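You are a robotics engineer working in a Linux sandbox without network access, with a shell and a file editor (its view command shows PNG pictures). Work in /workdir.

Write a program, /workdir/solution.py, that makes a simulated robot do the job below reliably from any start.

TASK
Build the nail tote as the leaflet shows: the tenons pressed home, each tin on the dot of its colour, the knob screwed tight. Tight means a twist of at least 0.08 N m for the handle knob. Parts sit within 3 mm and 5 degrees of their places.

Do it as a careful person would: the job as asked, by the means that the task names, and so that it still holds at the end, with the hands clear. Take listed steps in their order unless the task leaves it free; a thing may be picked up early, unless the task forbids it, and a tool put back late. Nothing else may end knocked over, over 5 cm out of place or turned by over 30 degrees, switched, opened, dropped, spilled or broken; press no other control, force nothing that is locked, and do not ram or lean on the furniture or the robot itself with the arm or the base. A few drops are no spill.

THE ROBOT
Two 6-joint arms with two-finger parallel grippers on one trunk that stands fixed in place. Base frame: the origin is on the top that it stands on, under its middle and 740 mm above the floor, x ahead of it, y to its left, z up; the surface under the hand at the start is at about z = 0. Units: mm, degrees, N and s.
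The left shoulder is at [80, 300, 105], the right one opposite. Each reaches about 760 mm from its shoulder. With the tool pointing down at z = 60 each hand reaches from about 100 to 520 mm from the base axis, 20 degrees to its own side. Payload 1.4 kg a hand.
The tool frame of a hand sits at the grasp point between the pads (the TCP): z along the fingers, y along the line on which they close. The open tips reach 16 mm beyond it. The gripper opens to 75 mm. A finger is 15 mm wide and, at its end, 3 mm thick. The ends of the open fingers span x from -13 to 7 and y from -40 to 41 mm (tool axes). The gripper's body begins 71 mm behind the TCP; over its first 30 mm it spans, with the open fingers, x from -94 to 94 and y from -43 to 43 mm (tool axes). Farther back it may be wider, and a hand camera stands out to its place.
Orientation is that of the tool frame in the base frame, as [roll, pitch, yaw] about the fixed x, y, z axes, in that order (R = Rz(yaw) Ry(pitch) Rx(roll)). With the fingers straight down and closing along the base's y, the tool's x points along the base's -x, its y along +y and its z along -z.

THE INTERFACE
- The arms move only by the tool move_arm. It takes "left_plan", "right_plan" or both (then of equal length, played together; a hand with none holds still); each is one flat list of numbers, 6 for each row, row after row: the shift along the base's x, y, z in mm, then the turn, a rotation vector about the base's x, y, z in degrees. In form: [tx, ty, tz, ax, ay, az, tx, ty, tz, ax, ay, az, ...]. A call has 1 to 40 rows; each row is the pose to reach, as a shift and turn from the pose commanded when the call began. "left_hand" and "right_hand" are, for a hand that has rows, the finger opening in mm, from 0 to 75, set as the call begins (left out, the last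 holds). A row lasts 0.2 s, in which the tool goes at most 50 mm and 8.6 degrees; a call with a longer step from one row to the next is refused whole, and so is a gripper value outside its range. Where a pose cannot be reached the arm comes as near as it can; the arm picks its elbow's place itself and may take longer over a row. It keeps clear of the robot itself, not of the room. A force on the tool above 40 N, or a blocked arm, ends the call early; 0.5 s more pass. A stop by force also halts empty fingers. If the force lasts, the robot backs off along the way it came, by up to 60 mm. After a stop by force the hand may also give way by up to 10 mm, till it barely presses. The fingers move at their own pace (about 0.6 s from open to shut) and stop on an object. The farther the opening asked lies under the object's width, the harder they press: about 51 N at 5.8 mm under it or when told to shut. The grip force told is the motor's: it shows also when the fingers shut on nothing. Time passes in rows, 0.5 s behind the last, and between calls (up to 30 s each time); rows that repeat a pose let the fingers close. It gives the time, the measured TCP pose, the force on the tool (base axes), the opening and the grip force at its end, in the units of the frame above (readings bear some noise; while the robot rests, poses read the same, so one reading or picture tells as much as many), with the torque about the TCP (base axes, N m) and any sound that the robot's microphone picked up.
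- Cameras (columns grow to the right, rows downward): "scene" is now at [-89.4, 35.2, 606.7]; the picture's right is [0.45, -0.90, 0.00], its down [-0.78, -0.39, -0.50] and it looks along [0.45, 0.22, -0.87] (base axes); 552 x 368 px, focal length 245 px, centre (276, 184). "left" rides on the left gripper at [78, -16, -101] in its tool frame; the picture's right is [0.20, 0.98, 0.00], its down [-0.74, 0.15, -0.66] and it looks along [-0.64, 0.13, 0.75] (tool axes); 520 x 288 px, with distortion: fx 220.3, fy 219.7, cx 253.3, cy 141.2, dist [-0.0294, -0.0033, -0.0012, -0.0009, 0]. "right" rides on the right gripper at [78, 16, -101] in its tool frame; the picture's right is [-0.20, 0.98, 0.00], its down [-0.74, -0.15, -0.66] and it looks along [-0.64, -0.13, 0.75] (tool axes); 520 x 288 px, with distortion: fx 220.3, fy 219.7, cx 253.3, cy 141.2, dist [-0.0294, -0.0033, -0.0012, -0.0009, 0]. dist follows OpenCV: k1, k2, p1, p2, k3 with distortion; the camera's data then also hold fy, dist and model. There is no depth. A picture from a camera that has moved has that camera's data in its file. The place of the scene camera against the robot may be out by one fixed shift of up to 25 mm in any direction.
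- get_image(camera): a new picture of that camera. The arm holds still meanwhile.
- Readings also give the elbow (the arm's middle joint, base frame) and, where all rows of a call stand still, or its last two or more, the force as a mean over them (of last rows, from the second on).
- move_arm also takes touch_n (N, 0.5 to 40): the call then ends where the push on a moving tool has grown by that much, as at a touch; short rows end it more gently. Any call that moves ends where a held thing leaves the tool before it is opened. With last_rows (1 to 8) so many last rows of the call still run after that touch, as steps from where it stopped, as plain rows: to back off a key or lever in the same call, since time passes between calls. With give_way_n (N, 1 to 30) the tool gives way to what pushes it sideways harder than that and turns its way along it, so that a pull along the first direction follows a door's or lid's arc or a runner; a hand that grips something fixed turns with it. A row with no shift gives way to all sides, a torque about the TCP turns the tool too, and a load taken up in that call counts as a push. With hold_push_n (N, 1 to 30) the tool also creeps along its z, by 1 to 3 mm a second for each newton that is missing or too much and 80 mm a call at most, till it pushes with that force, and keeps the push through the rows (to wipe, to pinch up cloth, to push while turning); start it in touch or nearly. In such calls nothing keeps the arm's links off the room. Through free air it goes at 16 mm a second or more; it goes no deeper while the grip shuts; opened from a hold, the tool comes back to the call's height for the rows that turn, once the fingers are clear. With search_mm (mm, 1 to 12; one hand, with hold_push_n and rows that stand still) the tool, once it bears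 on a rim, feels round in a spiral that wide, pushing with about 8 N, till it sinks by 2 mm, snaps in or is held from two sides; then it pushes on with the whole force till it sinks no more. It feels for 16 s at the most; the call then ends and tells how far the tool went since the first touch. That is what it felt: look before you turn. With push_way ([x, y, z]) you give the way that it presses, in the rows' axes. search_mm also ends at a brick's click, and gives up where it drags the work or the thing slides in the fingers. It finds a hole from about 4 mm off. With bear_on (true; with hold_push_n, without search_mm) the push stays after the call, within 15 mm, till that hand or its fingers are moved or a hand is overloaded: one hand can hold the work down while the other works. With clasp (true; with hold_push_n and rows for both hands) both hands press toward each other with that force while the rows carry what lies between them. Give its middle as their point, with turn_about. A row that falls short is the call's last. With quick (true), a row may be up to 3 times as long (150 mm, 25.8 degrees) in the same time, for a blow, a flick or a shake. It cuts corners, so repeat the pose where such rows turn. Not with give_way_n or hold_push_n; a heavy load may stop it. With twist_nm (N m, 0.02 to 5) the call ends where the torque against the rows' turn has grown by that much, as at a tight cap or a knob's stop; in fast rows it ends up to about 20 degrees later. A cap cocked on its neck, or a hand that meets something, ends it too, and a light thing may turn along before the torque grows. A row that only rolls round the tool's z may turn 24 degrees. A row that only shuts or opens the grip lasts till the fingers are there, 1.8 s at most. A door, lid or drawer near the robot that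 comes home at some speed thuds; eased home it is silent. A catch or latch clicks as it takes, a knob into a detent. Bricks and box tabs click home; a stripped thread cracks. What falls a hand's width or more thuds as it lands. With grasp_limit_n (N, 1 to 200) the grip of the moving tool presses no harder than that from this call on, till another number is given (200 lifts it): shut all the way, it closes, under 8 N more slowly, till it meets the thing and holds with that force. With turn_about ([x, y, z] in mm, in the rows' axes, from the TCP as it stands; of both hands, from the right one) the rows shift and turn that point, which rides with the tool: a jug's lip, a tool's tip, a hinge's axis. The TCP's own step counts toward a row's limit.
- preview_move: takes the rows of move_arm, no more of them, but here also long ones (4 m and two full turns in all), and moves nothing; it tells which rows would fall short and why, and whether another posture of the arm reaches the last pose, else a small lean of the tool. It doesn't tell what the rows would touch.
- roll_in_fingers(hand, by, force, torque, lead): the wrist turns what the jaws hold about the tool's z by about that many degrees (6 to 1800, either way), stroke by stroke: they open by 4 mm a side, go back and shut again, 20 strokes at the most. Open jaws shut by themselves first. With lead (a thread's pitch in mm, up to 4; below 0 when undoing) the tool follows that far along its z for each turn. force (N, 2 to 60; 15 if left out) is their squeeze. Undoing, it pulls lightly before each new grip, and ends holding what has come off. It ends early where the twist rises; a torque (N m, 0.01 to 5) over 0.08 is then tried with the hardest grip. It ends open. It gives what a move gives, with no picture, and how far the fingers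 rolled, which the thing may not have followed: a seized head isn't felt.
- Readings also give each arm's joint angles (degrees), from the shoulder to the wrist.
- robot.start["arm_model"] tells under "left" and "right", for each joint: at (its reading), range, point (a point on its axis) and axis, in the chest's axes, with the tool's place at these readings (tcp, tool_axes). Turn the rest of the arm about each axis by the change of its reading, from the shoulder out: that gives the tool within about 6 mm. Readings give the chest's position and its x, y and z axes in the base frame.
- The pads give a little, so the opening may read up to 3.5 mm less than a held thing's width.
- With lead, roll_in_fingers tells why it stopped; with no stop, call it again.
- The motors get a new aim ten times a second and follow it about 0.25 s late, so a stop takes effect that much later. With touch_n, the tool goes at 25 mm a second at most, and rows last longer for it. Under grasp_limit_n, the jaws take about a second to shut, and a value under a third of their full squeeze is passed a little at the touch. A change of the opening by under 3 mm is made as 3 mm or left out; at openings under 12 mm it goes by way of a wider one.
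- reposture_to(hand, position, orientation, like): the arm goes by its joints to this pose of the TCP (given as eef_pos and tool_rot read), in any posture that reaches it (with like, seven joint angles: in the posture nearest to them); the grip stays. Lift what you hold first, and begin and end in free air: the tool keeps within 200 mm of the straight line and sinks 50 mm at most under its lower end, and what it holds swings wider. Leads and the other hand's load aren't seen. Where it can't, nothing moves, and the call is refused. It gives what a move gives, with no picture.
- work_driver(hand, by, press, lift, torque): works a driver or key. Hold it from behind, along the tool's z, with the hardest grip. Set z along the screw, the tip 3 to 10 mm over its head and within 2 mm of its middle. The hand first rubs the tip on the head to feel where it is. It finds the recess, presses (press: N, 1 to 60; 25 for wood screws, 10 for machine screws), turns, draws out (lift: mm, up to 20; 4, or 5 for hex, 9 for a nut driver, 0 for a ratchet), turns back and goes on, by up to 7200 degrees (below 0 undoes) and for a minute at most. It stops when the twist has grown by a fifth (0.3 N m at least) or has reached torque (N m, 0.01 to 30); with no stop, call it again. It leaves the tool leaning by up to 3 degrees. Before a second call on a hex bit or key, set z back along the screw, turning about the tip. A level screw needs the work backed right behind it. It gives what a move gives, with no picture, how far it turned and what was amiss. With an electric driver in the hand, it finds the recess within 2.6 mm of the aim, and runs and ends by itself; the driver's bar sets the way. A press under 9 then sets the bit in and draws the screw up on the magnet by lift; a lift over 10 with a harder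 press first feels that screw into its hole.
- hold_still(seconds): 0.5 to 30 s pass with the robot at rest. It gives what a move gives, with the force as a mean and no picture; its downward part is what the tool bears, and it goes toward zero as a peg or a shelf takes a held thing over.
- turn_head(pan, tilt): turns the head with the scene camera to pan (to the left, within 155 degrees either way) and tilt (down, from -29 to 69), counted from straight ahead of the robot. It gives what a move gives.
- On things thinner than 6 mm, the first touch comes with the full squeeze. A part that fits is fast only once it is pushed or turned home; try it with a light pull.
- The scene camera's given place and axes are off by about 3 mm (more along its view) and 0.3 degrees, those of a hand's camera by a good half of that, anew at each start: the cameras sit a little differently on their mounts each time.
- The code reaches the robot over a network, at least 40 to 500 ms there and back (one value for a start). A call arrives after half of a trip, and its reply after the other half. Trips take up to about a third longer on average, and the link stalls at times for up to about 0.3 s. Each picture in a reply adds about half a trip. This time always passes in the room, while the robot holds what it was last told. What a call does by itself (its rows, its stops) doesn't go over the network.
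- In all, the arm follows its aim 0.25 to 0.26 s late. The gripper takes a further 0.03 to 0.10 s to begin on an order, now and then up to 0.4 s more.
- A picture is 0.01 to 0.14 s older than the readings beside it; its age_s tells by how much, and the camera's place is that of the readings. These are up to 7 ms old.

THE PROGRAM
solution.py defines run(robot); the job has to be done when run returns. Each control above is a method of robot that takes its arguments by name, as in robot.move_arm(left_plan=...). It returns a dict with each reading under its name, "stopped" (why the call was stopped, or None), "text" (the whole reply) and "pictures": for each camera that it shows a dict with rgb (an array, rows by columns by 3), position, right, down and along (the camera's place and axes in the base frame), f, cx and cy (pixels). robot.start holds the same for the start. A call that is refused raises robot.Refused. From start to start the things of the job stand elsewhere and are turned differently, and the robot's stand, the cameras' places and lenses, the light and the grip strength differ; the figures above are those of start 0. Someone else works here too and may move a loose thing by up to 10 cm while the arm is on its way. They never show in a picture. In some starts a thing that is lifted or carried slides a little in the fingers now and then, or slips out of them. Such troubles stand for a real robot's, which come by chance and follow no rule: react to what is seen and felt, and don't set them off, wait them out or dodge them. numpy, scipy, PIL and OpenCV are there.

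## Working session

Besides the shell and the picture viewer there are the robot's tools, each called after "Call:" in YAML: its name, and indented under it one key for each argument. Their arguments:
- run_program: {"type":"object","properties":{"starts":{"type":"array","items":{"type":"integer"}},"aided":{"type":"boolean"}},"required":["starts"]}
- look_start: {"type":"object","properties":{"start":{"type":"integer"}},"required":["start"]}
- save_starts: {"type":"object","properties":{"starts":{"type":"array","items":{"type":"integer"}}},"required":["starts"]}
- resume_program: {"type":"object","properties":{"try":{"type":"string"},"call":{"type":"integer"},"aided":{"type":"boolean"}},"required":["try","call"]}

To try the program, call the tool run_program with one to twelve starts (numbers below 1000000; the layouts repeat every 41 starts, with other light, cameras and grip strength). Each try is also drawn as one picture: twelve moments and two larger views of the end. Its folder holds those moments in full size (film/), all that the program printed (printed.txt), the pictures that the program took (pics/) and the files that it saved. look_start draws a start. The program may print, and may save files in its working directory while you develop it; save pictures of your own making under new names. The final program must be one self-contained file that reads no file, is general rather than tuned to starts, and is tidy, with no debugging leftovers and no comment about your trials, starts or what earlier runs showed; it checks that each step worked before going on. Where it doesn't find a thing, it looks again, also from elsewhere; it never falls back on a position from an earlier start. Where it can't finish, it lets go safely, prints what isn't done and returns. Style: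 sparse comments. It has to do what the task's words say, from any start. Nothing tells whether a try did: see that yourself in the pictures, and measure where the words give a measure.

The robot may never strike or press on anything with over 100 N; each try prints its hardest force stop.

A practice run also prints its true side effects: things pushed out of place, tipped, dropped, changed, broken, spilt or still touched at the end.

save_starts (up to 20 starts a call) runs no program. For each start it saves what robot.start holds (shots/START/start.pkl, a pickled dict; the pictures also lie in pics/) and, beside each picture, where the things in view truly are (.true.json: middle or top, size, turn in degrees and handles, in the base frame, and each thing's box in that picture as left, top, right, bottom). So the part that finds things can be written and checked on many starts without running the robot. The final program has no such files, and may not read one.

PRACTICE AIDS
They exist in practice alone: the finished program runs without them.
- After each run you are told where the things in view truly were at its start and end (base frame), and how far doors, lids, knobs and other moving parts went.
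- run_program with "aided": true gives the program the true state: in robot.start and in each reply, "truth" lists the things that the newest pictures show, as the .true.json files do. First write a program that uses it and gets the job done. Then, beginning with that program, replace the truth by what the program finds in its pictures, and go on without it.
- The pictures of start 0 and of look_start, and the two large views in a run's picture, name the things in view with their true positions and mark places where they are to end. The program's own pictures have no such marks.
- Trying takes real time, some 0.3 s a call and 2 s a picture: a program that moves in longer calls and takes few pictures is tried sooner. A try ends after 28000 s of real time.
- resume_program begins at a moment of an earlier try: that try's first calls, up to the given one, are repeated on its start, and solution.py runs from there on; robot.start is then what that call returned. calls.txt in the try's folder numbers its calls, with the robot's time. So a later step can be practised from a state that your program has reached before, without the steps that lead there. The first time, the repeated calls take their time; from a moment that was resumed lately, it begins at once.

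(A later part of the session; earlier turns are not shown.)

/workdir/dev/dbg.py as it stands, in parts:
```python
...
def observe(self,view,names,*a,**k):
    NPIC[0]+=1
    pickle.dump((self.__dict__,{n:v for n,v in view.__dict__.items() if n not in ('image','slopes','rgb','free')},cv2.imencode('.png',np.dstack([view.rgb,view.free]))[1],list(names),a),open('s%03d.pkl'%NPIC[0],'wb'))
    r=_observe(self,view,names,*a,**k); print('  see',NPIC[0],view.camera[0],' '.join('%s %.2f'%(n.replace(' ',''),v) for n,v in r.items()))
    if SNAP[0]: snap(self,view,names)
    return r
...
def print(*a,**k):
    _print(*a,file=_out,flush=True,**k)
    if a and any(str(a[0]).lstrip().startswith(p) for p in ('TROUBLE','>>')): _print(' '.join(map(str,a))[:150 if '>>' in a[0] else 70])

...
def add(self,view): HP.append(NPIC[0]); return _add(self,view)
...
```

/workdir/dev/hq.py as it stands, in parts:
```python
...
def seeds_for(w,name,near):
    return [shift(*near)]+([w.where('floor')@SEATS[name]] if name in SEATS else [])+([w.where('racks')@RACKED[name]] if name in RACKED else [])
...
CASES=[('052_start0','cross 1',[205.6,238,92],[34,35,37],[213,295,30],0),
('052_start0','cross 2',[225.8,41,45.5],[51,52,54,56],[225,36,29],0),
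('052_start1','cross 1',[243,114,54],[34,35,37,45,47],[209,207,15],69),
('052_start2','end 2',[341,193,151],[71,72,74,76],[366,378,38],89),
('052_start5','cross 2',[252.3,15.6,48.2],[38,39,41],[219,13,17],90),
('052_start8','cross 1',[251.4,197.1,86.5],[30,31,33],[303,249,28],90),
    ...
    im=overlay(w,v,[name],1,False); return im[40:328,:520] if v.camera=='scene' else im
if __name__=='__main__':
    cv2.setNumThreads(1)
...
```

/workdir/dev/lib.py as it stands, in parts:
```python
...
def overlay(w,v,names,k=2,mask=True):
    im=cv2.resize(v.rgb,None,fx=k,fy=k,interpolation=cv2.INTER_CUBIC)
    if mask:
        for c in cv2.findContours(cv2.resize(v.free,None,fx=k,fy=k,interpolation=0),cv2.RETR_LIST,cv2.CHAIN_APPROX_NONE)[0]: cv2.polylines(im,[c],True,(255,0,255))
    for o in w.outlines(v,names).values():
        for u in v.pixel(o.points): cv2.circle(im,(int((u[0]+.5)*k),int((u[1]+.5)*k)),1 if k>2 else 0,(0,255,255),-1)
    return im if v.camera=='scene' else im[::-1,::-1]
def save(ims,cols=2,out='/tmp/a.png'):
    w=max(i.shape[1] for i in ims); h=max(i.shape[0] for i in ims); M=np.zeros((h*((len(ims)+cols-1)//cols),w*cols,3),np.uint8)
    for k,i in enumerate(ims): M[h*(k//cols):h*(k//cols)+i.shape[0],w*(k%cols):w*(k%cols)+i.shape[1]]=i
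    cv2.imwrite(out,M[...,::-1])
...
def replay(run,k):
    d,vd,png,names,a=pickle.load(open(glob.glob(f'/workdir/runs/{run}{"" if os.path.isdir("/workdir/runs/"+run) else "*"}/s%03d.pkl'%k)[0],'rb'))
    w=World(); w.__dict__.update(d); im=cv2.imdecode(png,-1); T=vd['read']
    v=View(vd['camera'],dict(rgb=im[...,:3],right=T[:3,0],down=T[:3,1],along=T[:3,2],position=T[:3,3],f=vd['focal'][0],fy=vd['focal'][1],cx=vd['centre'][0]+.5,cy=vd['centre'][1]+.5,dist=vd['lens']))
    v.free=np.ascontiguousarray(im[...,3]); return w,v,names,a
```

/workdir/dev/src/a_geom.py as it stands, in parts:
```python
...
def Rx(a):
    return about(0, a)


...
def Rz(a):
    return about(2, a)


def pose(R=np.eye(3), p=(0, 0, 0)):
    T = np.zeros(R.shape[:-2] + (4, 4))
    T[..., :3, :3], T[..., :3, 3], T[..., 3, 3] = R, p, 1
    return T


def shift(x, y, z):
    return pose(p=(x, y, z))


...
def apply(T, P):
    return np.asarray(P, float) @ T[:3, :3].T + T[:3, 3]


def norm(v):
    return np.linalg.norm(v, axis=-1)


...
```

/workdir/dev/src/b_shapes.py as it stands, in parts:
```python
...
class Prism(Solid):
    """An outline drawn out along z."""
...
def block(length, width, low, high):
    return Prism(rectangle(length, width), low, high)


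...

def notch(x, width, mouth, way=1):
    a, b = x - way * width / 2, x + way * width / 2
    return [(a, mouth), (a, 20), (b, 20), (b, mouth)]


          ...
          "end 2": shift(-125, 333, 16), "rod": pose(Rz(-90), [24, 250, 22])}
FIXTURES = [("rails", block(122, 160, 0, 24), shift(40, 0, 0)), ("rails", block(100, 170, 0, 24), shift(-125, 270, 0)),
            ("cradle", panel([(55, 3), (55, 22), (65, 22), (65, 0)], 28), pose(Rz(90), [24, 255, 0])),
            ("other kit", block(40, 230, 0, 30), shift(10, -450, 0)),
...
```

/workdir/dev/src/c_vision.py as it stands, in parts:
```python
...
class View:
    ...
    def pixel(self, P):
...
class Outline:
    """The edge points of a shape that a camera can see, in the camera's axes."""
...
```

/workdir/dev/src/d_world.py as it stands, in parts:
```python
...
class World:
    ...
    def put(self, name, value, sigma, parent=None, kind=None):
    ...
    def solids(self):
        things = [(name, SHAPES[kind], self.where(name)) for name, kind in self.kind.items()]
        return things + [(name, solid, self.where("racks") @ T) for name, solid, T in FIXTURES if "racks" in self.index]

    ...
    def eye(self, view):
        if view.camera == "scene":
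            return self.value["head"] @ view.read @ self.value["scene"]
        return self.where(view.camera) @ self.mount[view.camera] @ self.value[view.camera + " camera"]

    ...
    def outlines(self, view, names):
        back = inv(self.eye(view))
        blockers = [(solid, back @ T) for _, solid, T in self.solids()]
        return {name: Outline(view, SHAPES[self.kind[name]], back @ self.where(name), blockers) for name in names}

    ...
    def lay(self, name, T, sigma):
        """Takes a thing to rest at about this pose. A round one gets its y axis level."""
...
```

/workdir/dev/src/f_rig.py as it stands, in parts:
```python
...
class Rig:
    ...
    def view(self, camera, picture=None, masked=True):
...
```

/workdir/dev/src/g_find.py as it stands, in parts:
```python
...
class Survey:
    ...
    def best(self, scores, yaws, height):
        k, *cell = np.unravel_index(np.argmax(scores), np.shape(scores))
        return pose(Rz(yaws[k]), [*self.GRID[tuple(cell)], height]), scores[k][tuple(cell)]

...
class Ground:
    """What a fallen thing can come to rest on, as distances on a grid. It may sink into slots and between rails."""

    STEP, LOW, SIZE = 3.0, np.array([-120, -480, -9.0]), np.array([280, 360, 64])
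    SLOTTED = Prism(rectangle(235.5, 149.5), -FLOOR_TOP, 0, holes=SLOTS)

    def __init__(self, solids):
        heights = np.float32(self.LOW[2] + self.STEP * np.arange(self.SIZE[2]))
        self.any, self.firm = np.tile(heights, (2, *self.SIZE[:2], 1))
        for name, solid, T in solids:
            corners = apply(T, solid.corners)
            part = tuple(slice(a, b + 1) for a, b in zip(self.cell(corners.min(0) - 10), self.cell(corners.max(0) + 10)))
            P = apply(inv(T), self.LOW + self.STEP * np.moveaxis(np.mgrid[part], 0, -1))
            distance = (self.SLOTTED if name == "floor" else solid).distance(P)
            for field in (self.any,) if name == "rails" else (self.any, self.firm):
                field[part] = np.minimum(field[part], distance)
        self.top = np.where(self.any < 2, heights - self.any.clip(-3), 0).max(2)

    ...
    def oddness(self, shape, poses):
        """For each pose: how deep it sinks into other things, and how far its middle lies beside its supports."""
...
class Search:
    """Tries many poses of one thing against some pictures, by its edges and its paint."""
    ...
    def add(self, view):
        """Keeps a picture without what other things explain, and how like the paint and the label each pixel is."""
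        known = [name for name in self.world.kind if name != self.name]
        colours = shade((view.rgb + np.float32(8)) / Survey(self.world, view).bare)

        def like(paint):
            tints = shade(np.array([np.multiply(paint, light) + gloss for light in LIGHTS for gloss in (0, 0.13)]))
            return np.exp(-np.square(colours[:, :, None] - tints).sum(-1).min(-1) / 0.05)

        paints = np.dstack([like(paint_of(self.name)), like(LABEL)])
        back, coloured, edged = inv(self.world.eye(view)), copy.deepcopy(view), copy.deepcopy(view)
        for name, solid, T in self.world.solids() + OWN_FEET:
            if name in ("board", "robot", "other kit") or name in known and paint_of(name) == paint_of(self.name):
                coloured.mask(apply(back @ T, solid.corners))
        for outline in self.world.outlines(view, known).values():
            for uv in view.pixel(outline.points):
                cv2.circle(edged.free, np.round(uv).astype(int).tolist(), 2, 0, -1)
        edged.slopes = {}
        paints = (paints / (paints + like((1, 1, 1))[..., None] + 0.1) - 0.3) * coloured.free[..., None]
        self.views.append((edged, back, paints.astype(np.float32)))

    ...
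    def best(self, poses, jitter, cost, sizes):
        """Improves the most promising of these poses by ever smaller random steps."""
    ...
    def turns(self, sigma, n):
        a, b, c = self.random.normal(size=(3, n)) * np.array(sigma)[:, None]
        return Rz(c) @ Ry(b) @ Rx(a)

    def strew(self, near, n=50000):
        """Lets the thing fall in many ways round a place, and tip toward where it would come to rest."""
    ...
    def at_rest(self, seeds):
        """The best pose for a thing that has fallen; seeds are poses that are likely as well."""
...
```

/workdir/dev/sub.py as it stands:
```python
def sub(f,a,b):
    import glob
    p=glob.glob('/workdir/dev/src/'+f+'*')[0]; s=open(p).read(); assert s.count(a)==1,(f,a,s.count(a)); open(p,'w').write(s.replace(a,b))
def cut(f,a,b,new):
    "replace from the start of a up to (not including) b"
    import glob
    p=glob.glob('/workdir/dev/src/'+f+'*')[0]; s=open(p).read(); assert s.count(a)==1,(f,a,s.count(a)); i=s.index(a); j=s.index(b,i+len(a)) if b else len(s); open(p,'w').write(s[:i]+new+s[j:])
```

View /tmp/a.png

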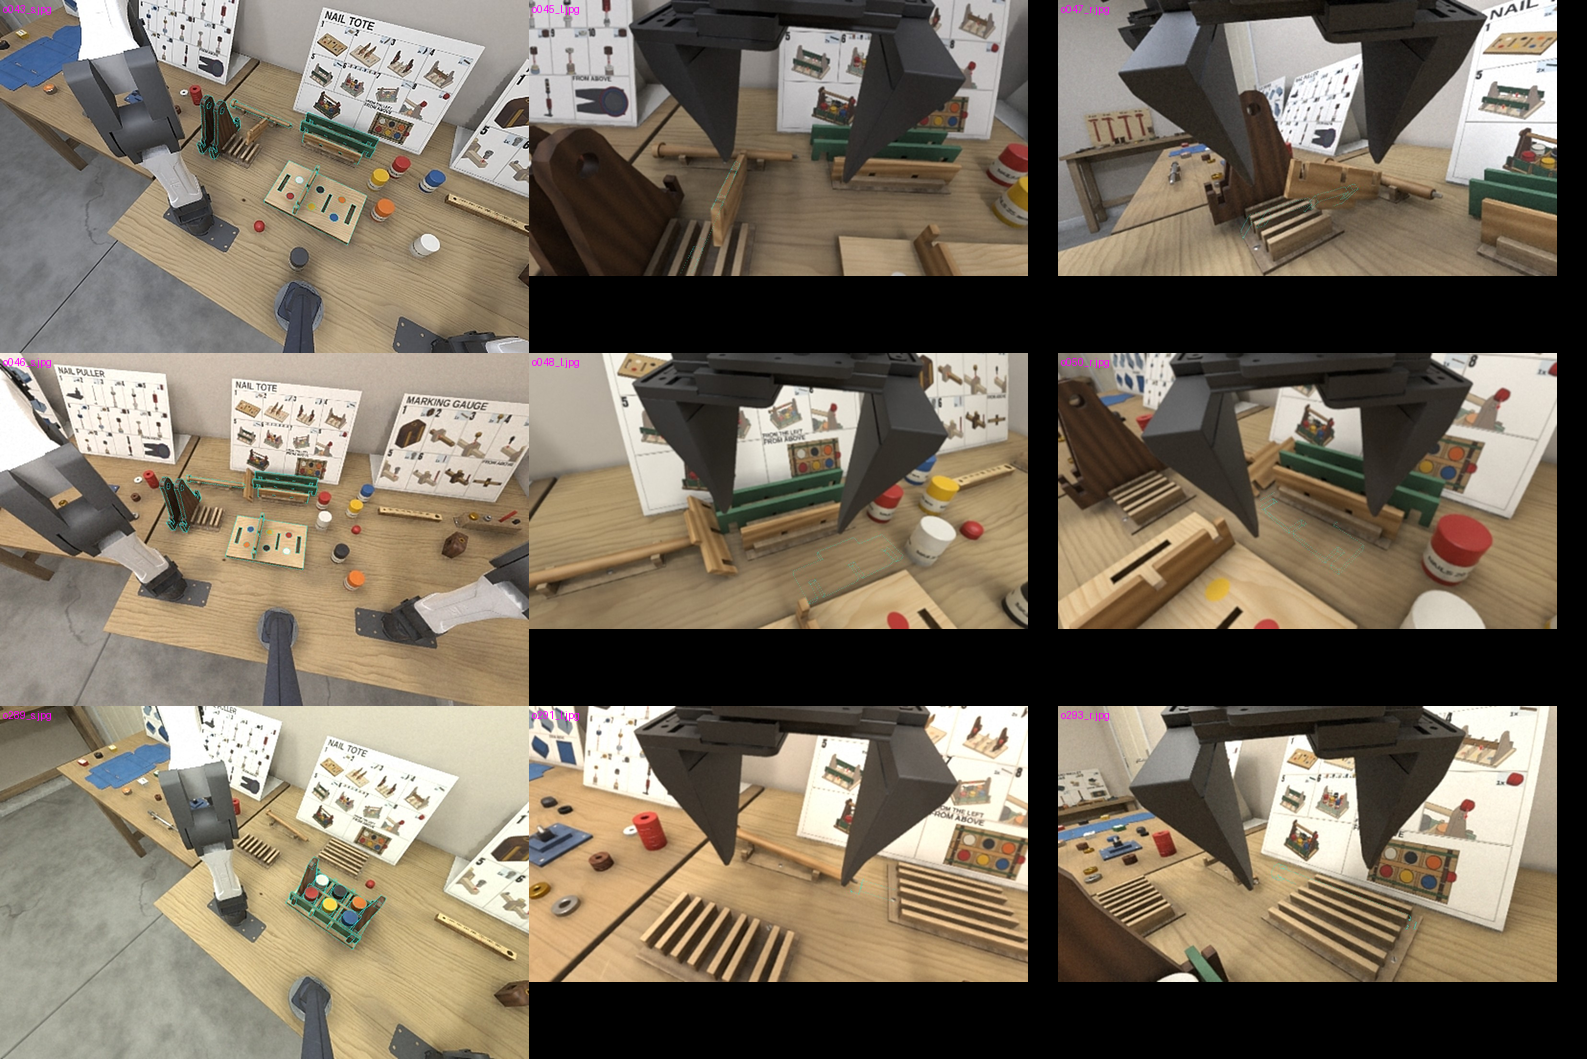

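```bash
cd /workdir/dev; cat > _e.py <<'EOF'
from sub import *
sub('b_shapes','''def notch(x''','''def rails(length, height, slots):
    """Pairs of rails along y on a plate, for slots given as (x, width)."""
    edges = [(x + s * width / 2 + 4 * s + side, z) for x, width in slots for s in (-1, 1)
             for side, z in ((-4, 4), (-4, height), (4, height), (4, 4))]
    return Prism([(edges[0][0], 0), (edges[-1][0], 0), *edges[-2:0:-1]], -length / 2, length / 2, pose(Rx(90)))


def notch(x''')
sub('b_shapes','''FIXTURES = [("rails", block(122, 160, 0, 24), shift(40, 0, 0)), ("rails", block(100, 170, 0, 24), shift(-125, 270, 0)),
''','''FIXTURES = [("rails", rails(148, 18, [(0, 9), (40, 9), (80, 9)]), np.eye(4)),
            ("rails", rails(72, 21.5, [(207, 9), (249, 9), (291, 13), (333, 13)]), pose(Rz(90), [-125, 0, 0])),
            ("plate", block(122, 160, 0, 4), shift(40, 0, 0)), ("plate", block(88, 168, 0, 4), shift(-125, 271, 0)),
''')
sub('g_find','''(self.any,) if name == "rails" else''','''(self.any,) if name == "cradle" else''')
sub('g_find','''It may sink into slots and between rails.''','''It may sink into slots and into the cradle.''')
sub('g_find','''        for outline in self.world.outlines(view, known).values():
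            for uv in view.pixel(outline.points):
''','''        solids = [(name, solid, back @ T) for name, solid, T in self.world.solids() if name != self.name]
        for _, solid, T in [entry for entry in solids if entry[0] in (*known, "rails", "plate")]:
            for uv in view.pixel(Outline(view, solid, T, [entry[1:] for entry in solids]).points):
''')
EOF
python3 _e.py; cat > q53.py <<'EOF'
from lib import *
import hq,sys
from multiprocessing import Pool
def go(i):
    run,name,near,pics,mid,tilt=hq.CASES[i]; S=None; near=np.array(near,float)
    for k in pics[:4]:
        w,v,names,_=replay(run,k); w.put(name,shift(0,0,-500),np.zeros(6)); w.observe(v,[n for n in names if n!=name])
        if S is None: S=Search(w,name); S.strew(near)
        S.world=w; S.add(v)
    Tf,sf=S.at_rest(np.array(hq.seeds_for(w,name,near)))
    r=S.random; n=40000; c=S.shape.corners.mean(0); R=Rz(r.uniform(0,360,n))@Rx(np.clip(tilt+r.normal(size=n)*4,0,180) if name!='rod' else r.normal(size=n))@Rz(r.uniform(0,360,n) if name!='rod' else np.zeros(n))
    P=pose(R,mid+r.normal(size=(n,3))*[9,9,3]-R@c)
    def jit(p,s):
        R=S.turns([8*s]*3,len(p))@p[:,:3,:3]; return pose(R,p[:,:3]@[*c,1]+r.normal(size=(len(p),3))*6*s-R@c)
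    T,s=S.best(P,jit,lambda p:0,(1,.8,.6,.4,.3,.2,.1))
    d=norm((S.strewn[:,:3]@np.c_[S.shape.corners,np.ones(8)].T).transpose(0,2,1)[:,:,None]-apply(T,S.shape.corners)).min(2).max(1)
    print(i,run,name,'found %.2f e%.0f'%(sf,norm(apply(Tf,c)-mid)),'| true %.2f'%s,'e%.0f'%norm(apply(T,c)-mid),np.ravel(S.ground.oddness(S.shape,T[None])).round(1),'far %.0f'%norm(apply(T,c)[:2]-near[:2]),'nearest strewn',np.sort(d)[:3].round(),flush=True)
    w.lay(name,T,3); return overlay(w,v,[name],1,False)[:288,:520]
if __name__=='__main__':
    cv2.setNumThreads(1)
    if len(sys.argv)<2:
        for i,c in enumerate(hq.CASES): print(i,c[0],c[1],c[3][0],end='; ')
    else:
        with Pool(2) as p: save(p.map(go,eval(sys.argv[1]),1),3)
EOF
python3 q53.py
```

```text
0 052_start0 cross 1 34; 1 052_start0 cross 2 51; 2 052_start1 cross 1 34; 3 052_start2 end 2 71; 4 052_start5 cross 2 38; 5 052_start8 cross 1 30; 6 052_start10 cross 1 34; 7 049_start4 white 100; 8 049_start6 black 109; 9 049_start16 side 2 94; 10 042_start11 blue 139; 11 042_start12 orange 124; 12 046_start20 red 153; 13 046_start4 end 2 56; 14 047_start16 floor 29; 15 047_start16 floor 38; 16 047_start25 end 1 55; 17 053_start0 white 103; 18 053_start0 white 110; 19 053_start0 white 117; 20 053_start0 white 124; 21 053_start0 white 131; 22 053_start0 white 138; 23 053_start1 cross 2 43; 24 053_start1 cross 2 69; 25 053_start1 cross 2 95; 26 053_start1 cross 2 121; 27 053_start1 cross 2 147; 28 053_start1 cross 2 173; 29 053_start10 floor 29; 30 053_start10 end 1 59; 31 053_start10 end 2 80; 32 053_start10 long 97; 33 053_start10 long 105; 34 053_start10 long 111; 35 053_start10 long 117; 36 053_start10 long 125; 37 053_start10 side 1 155; 38 053_start13 white 88; 39 053_start13 white 96; 40 053_start13 white 102;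 41 053_start13 white 108; 42 053_start13 white 114; 43 053_start13 white 120; 44 053_start15 orange 29; 45 053_start15 orange 131; 46 053_start15 red 146; 47 053_start15 blue 168; 48 053_start15 blue 182; 49 053_start15 blue 196; 50 053_start15 blue 211; 51 053_start15 blue 218; 52 053_start15 blue 225; 53 053_start17 yellow 137; 54 053_start17 blue 164; 55 053_start17 blue 178; 56 053_start17 knob 237; 57 053_start2 white 113; 58 053_start2 white 119; 59 053_start2 white 125; 60 053_start2 white 131; 61 053_start2 white 137; 62 053_start2 white 143; 63 053_start5 orange 103; 64 053_start5 orange 110; 65 053_start5 orange 117; 66 053_start5 orange 124; 67 053_start5 orange 131; 68 053_start5 orange 138; 69 053_start7 floor 28; 70 053_start8 floor 25; 71 053_start8 cross 2 46; 72 053_start8 cross 2 72; 73 053_start8 cross 2 98; 74 053_start8 cross 2 124; 75 053_start8 cross 2 150; 76 053_start8 cross 2 176; 77 053_start9 white 102; 78 053_start9 white 116; 79 053_start9 white 123; 80 053_start9 white 130; 81 053_start9 black 149; 82 053_start9 orange 164; 83 053_start9 rod 289; 84 053_start9 rod 315; 85 053_start9 rod 341; 86 053_start9 rod 367; 87 053_start9 rod 393; 88 053_start9 rod 419; 
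```

```bash
cd /workdir/dev; ls; wc -l src/*.py; cat build.sh
```

```text
_e.py
b1.py
base0.py
bench.py
build.sh
cad1.py
cad2.py
cad3.py
cad4.py
cad5.py
dbg.py
dry.py
dry2.py
dry3.py
ex1.py
ex10.py
ex11.py
ex12.py
ex13.py
ex14.py
ex15.py
ex16.py
ex17.py
ex18.py
ex19.py
ex2.py
ex20.py
ex21.py
ex22.py
ex23.py
ex24.py
ex25.py
ex26.py
ex3.py
ex4.py
ex5.py
ex6.py
ex7.py
ex8.py
ex9.py
f1.py
f2.py
f3.py
f4.py
fake.py
finger.pkl
harness.py
hq.py
k1.py
k10.py
k11.py
k2.pkl
k2.py
k3.py
k4.py
k5.py
k6.py
k7.py
k8.py
k9.py
kin.py
lib.py
log.pkl
m1.py
m2.py
m3.py
mont.py
off.py
p1.py
p2.py
p3.py
p4.py
p5.py
p6.py
p7.py
p8.py
plot.py
q1.py
q10.py
q11.py
q12.py
q13.py
q14.py
q15.py
q16.py
q17.py
q18.py
q19.py
q2.py
q20.py
q21.py
q22.py
q23.py
q24.py
q25.py
q26.py
q27.py
q28.py
q29.py
q3.py
q30.py
q31.py
q32.py
q33.py
q34.py
q35.py
q36.py
q37.py
q38.py
q39.py
q4.py
q40.py
q41.py
q42.py
q43.py
q44.py
q45.py
q46.py
q47.py
q48.py
q49.py
q5.py
q50.py
q51.py
q52.py
q53.py
q6.py
q7.py
q8.py
q9.py
rep.sh
src
stair.pkl
sub.py
t1.py
vis0.py
x.py
z1.py
z2.py
   199 src/a_geom.py
   173 src/b_shapes.py
   124 src/c_vision.py
   251 src/d_world.py
   159 src/e_room.py
   297 src/f_rig.py
   287 src/g_find.py
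   491 src/h_hands.py
   287 src/i_job.py
   223 src/j_handle.py
   132 src/k_run.py
  2623 total
#!/bin/bash
# with an argument: development build (keeps the lines marked #D); without: the final file
cd /workdir/dev; if [ -n "$1" ]; then cat src/*.py dbg.py $1 > ../solution.py; else cat src/*.py | sed '/#D$/d' > ../solution.py; fi; python3 -m py_compile ../solution.py && rm -rf ../__pycache__
```

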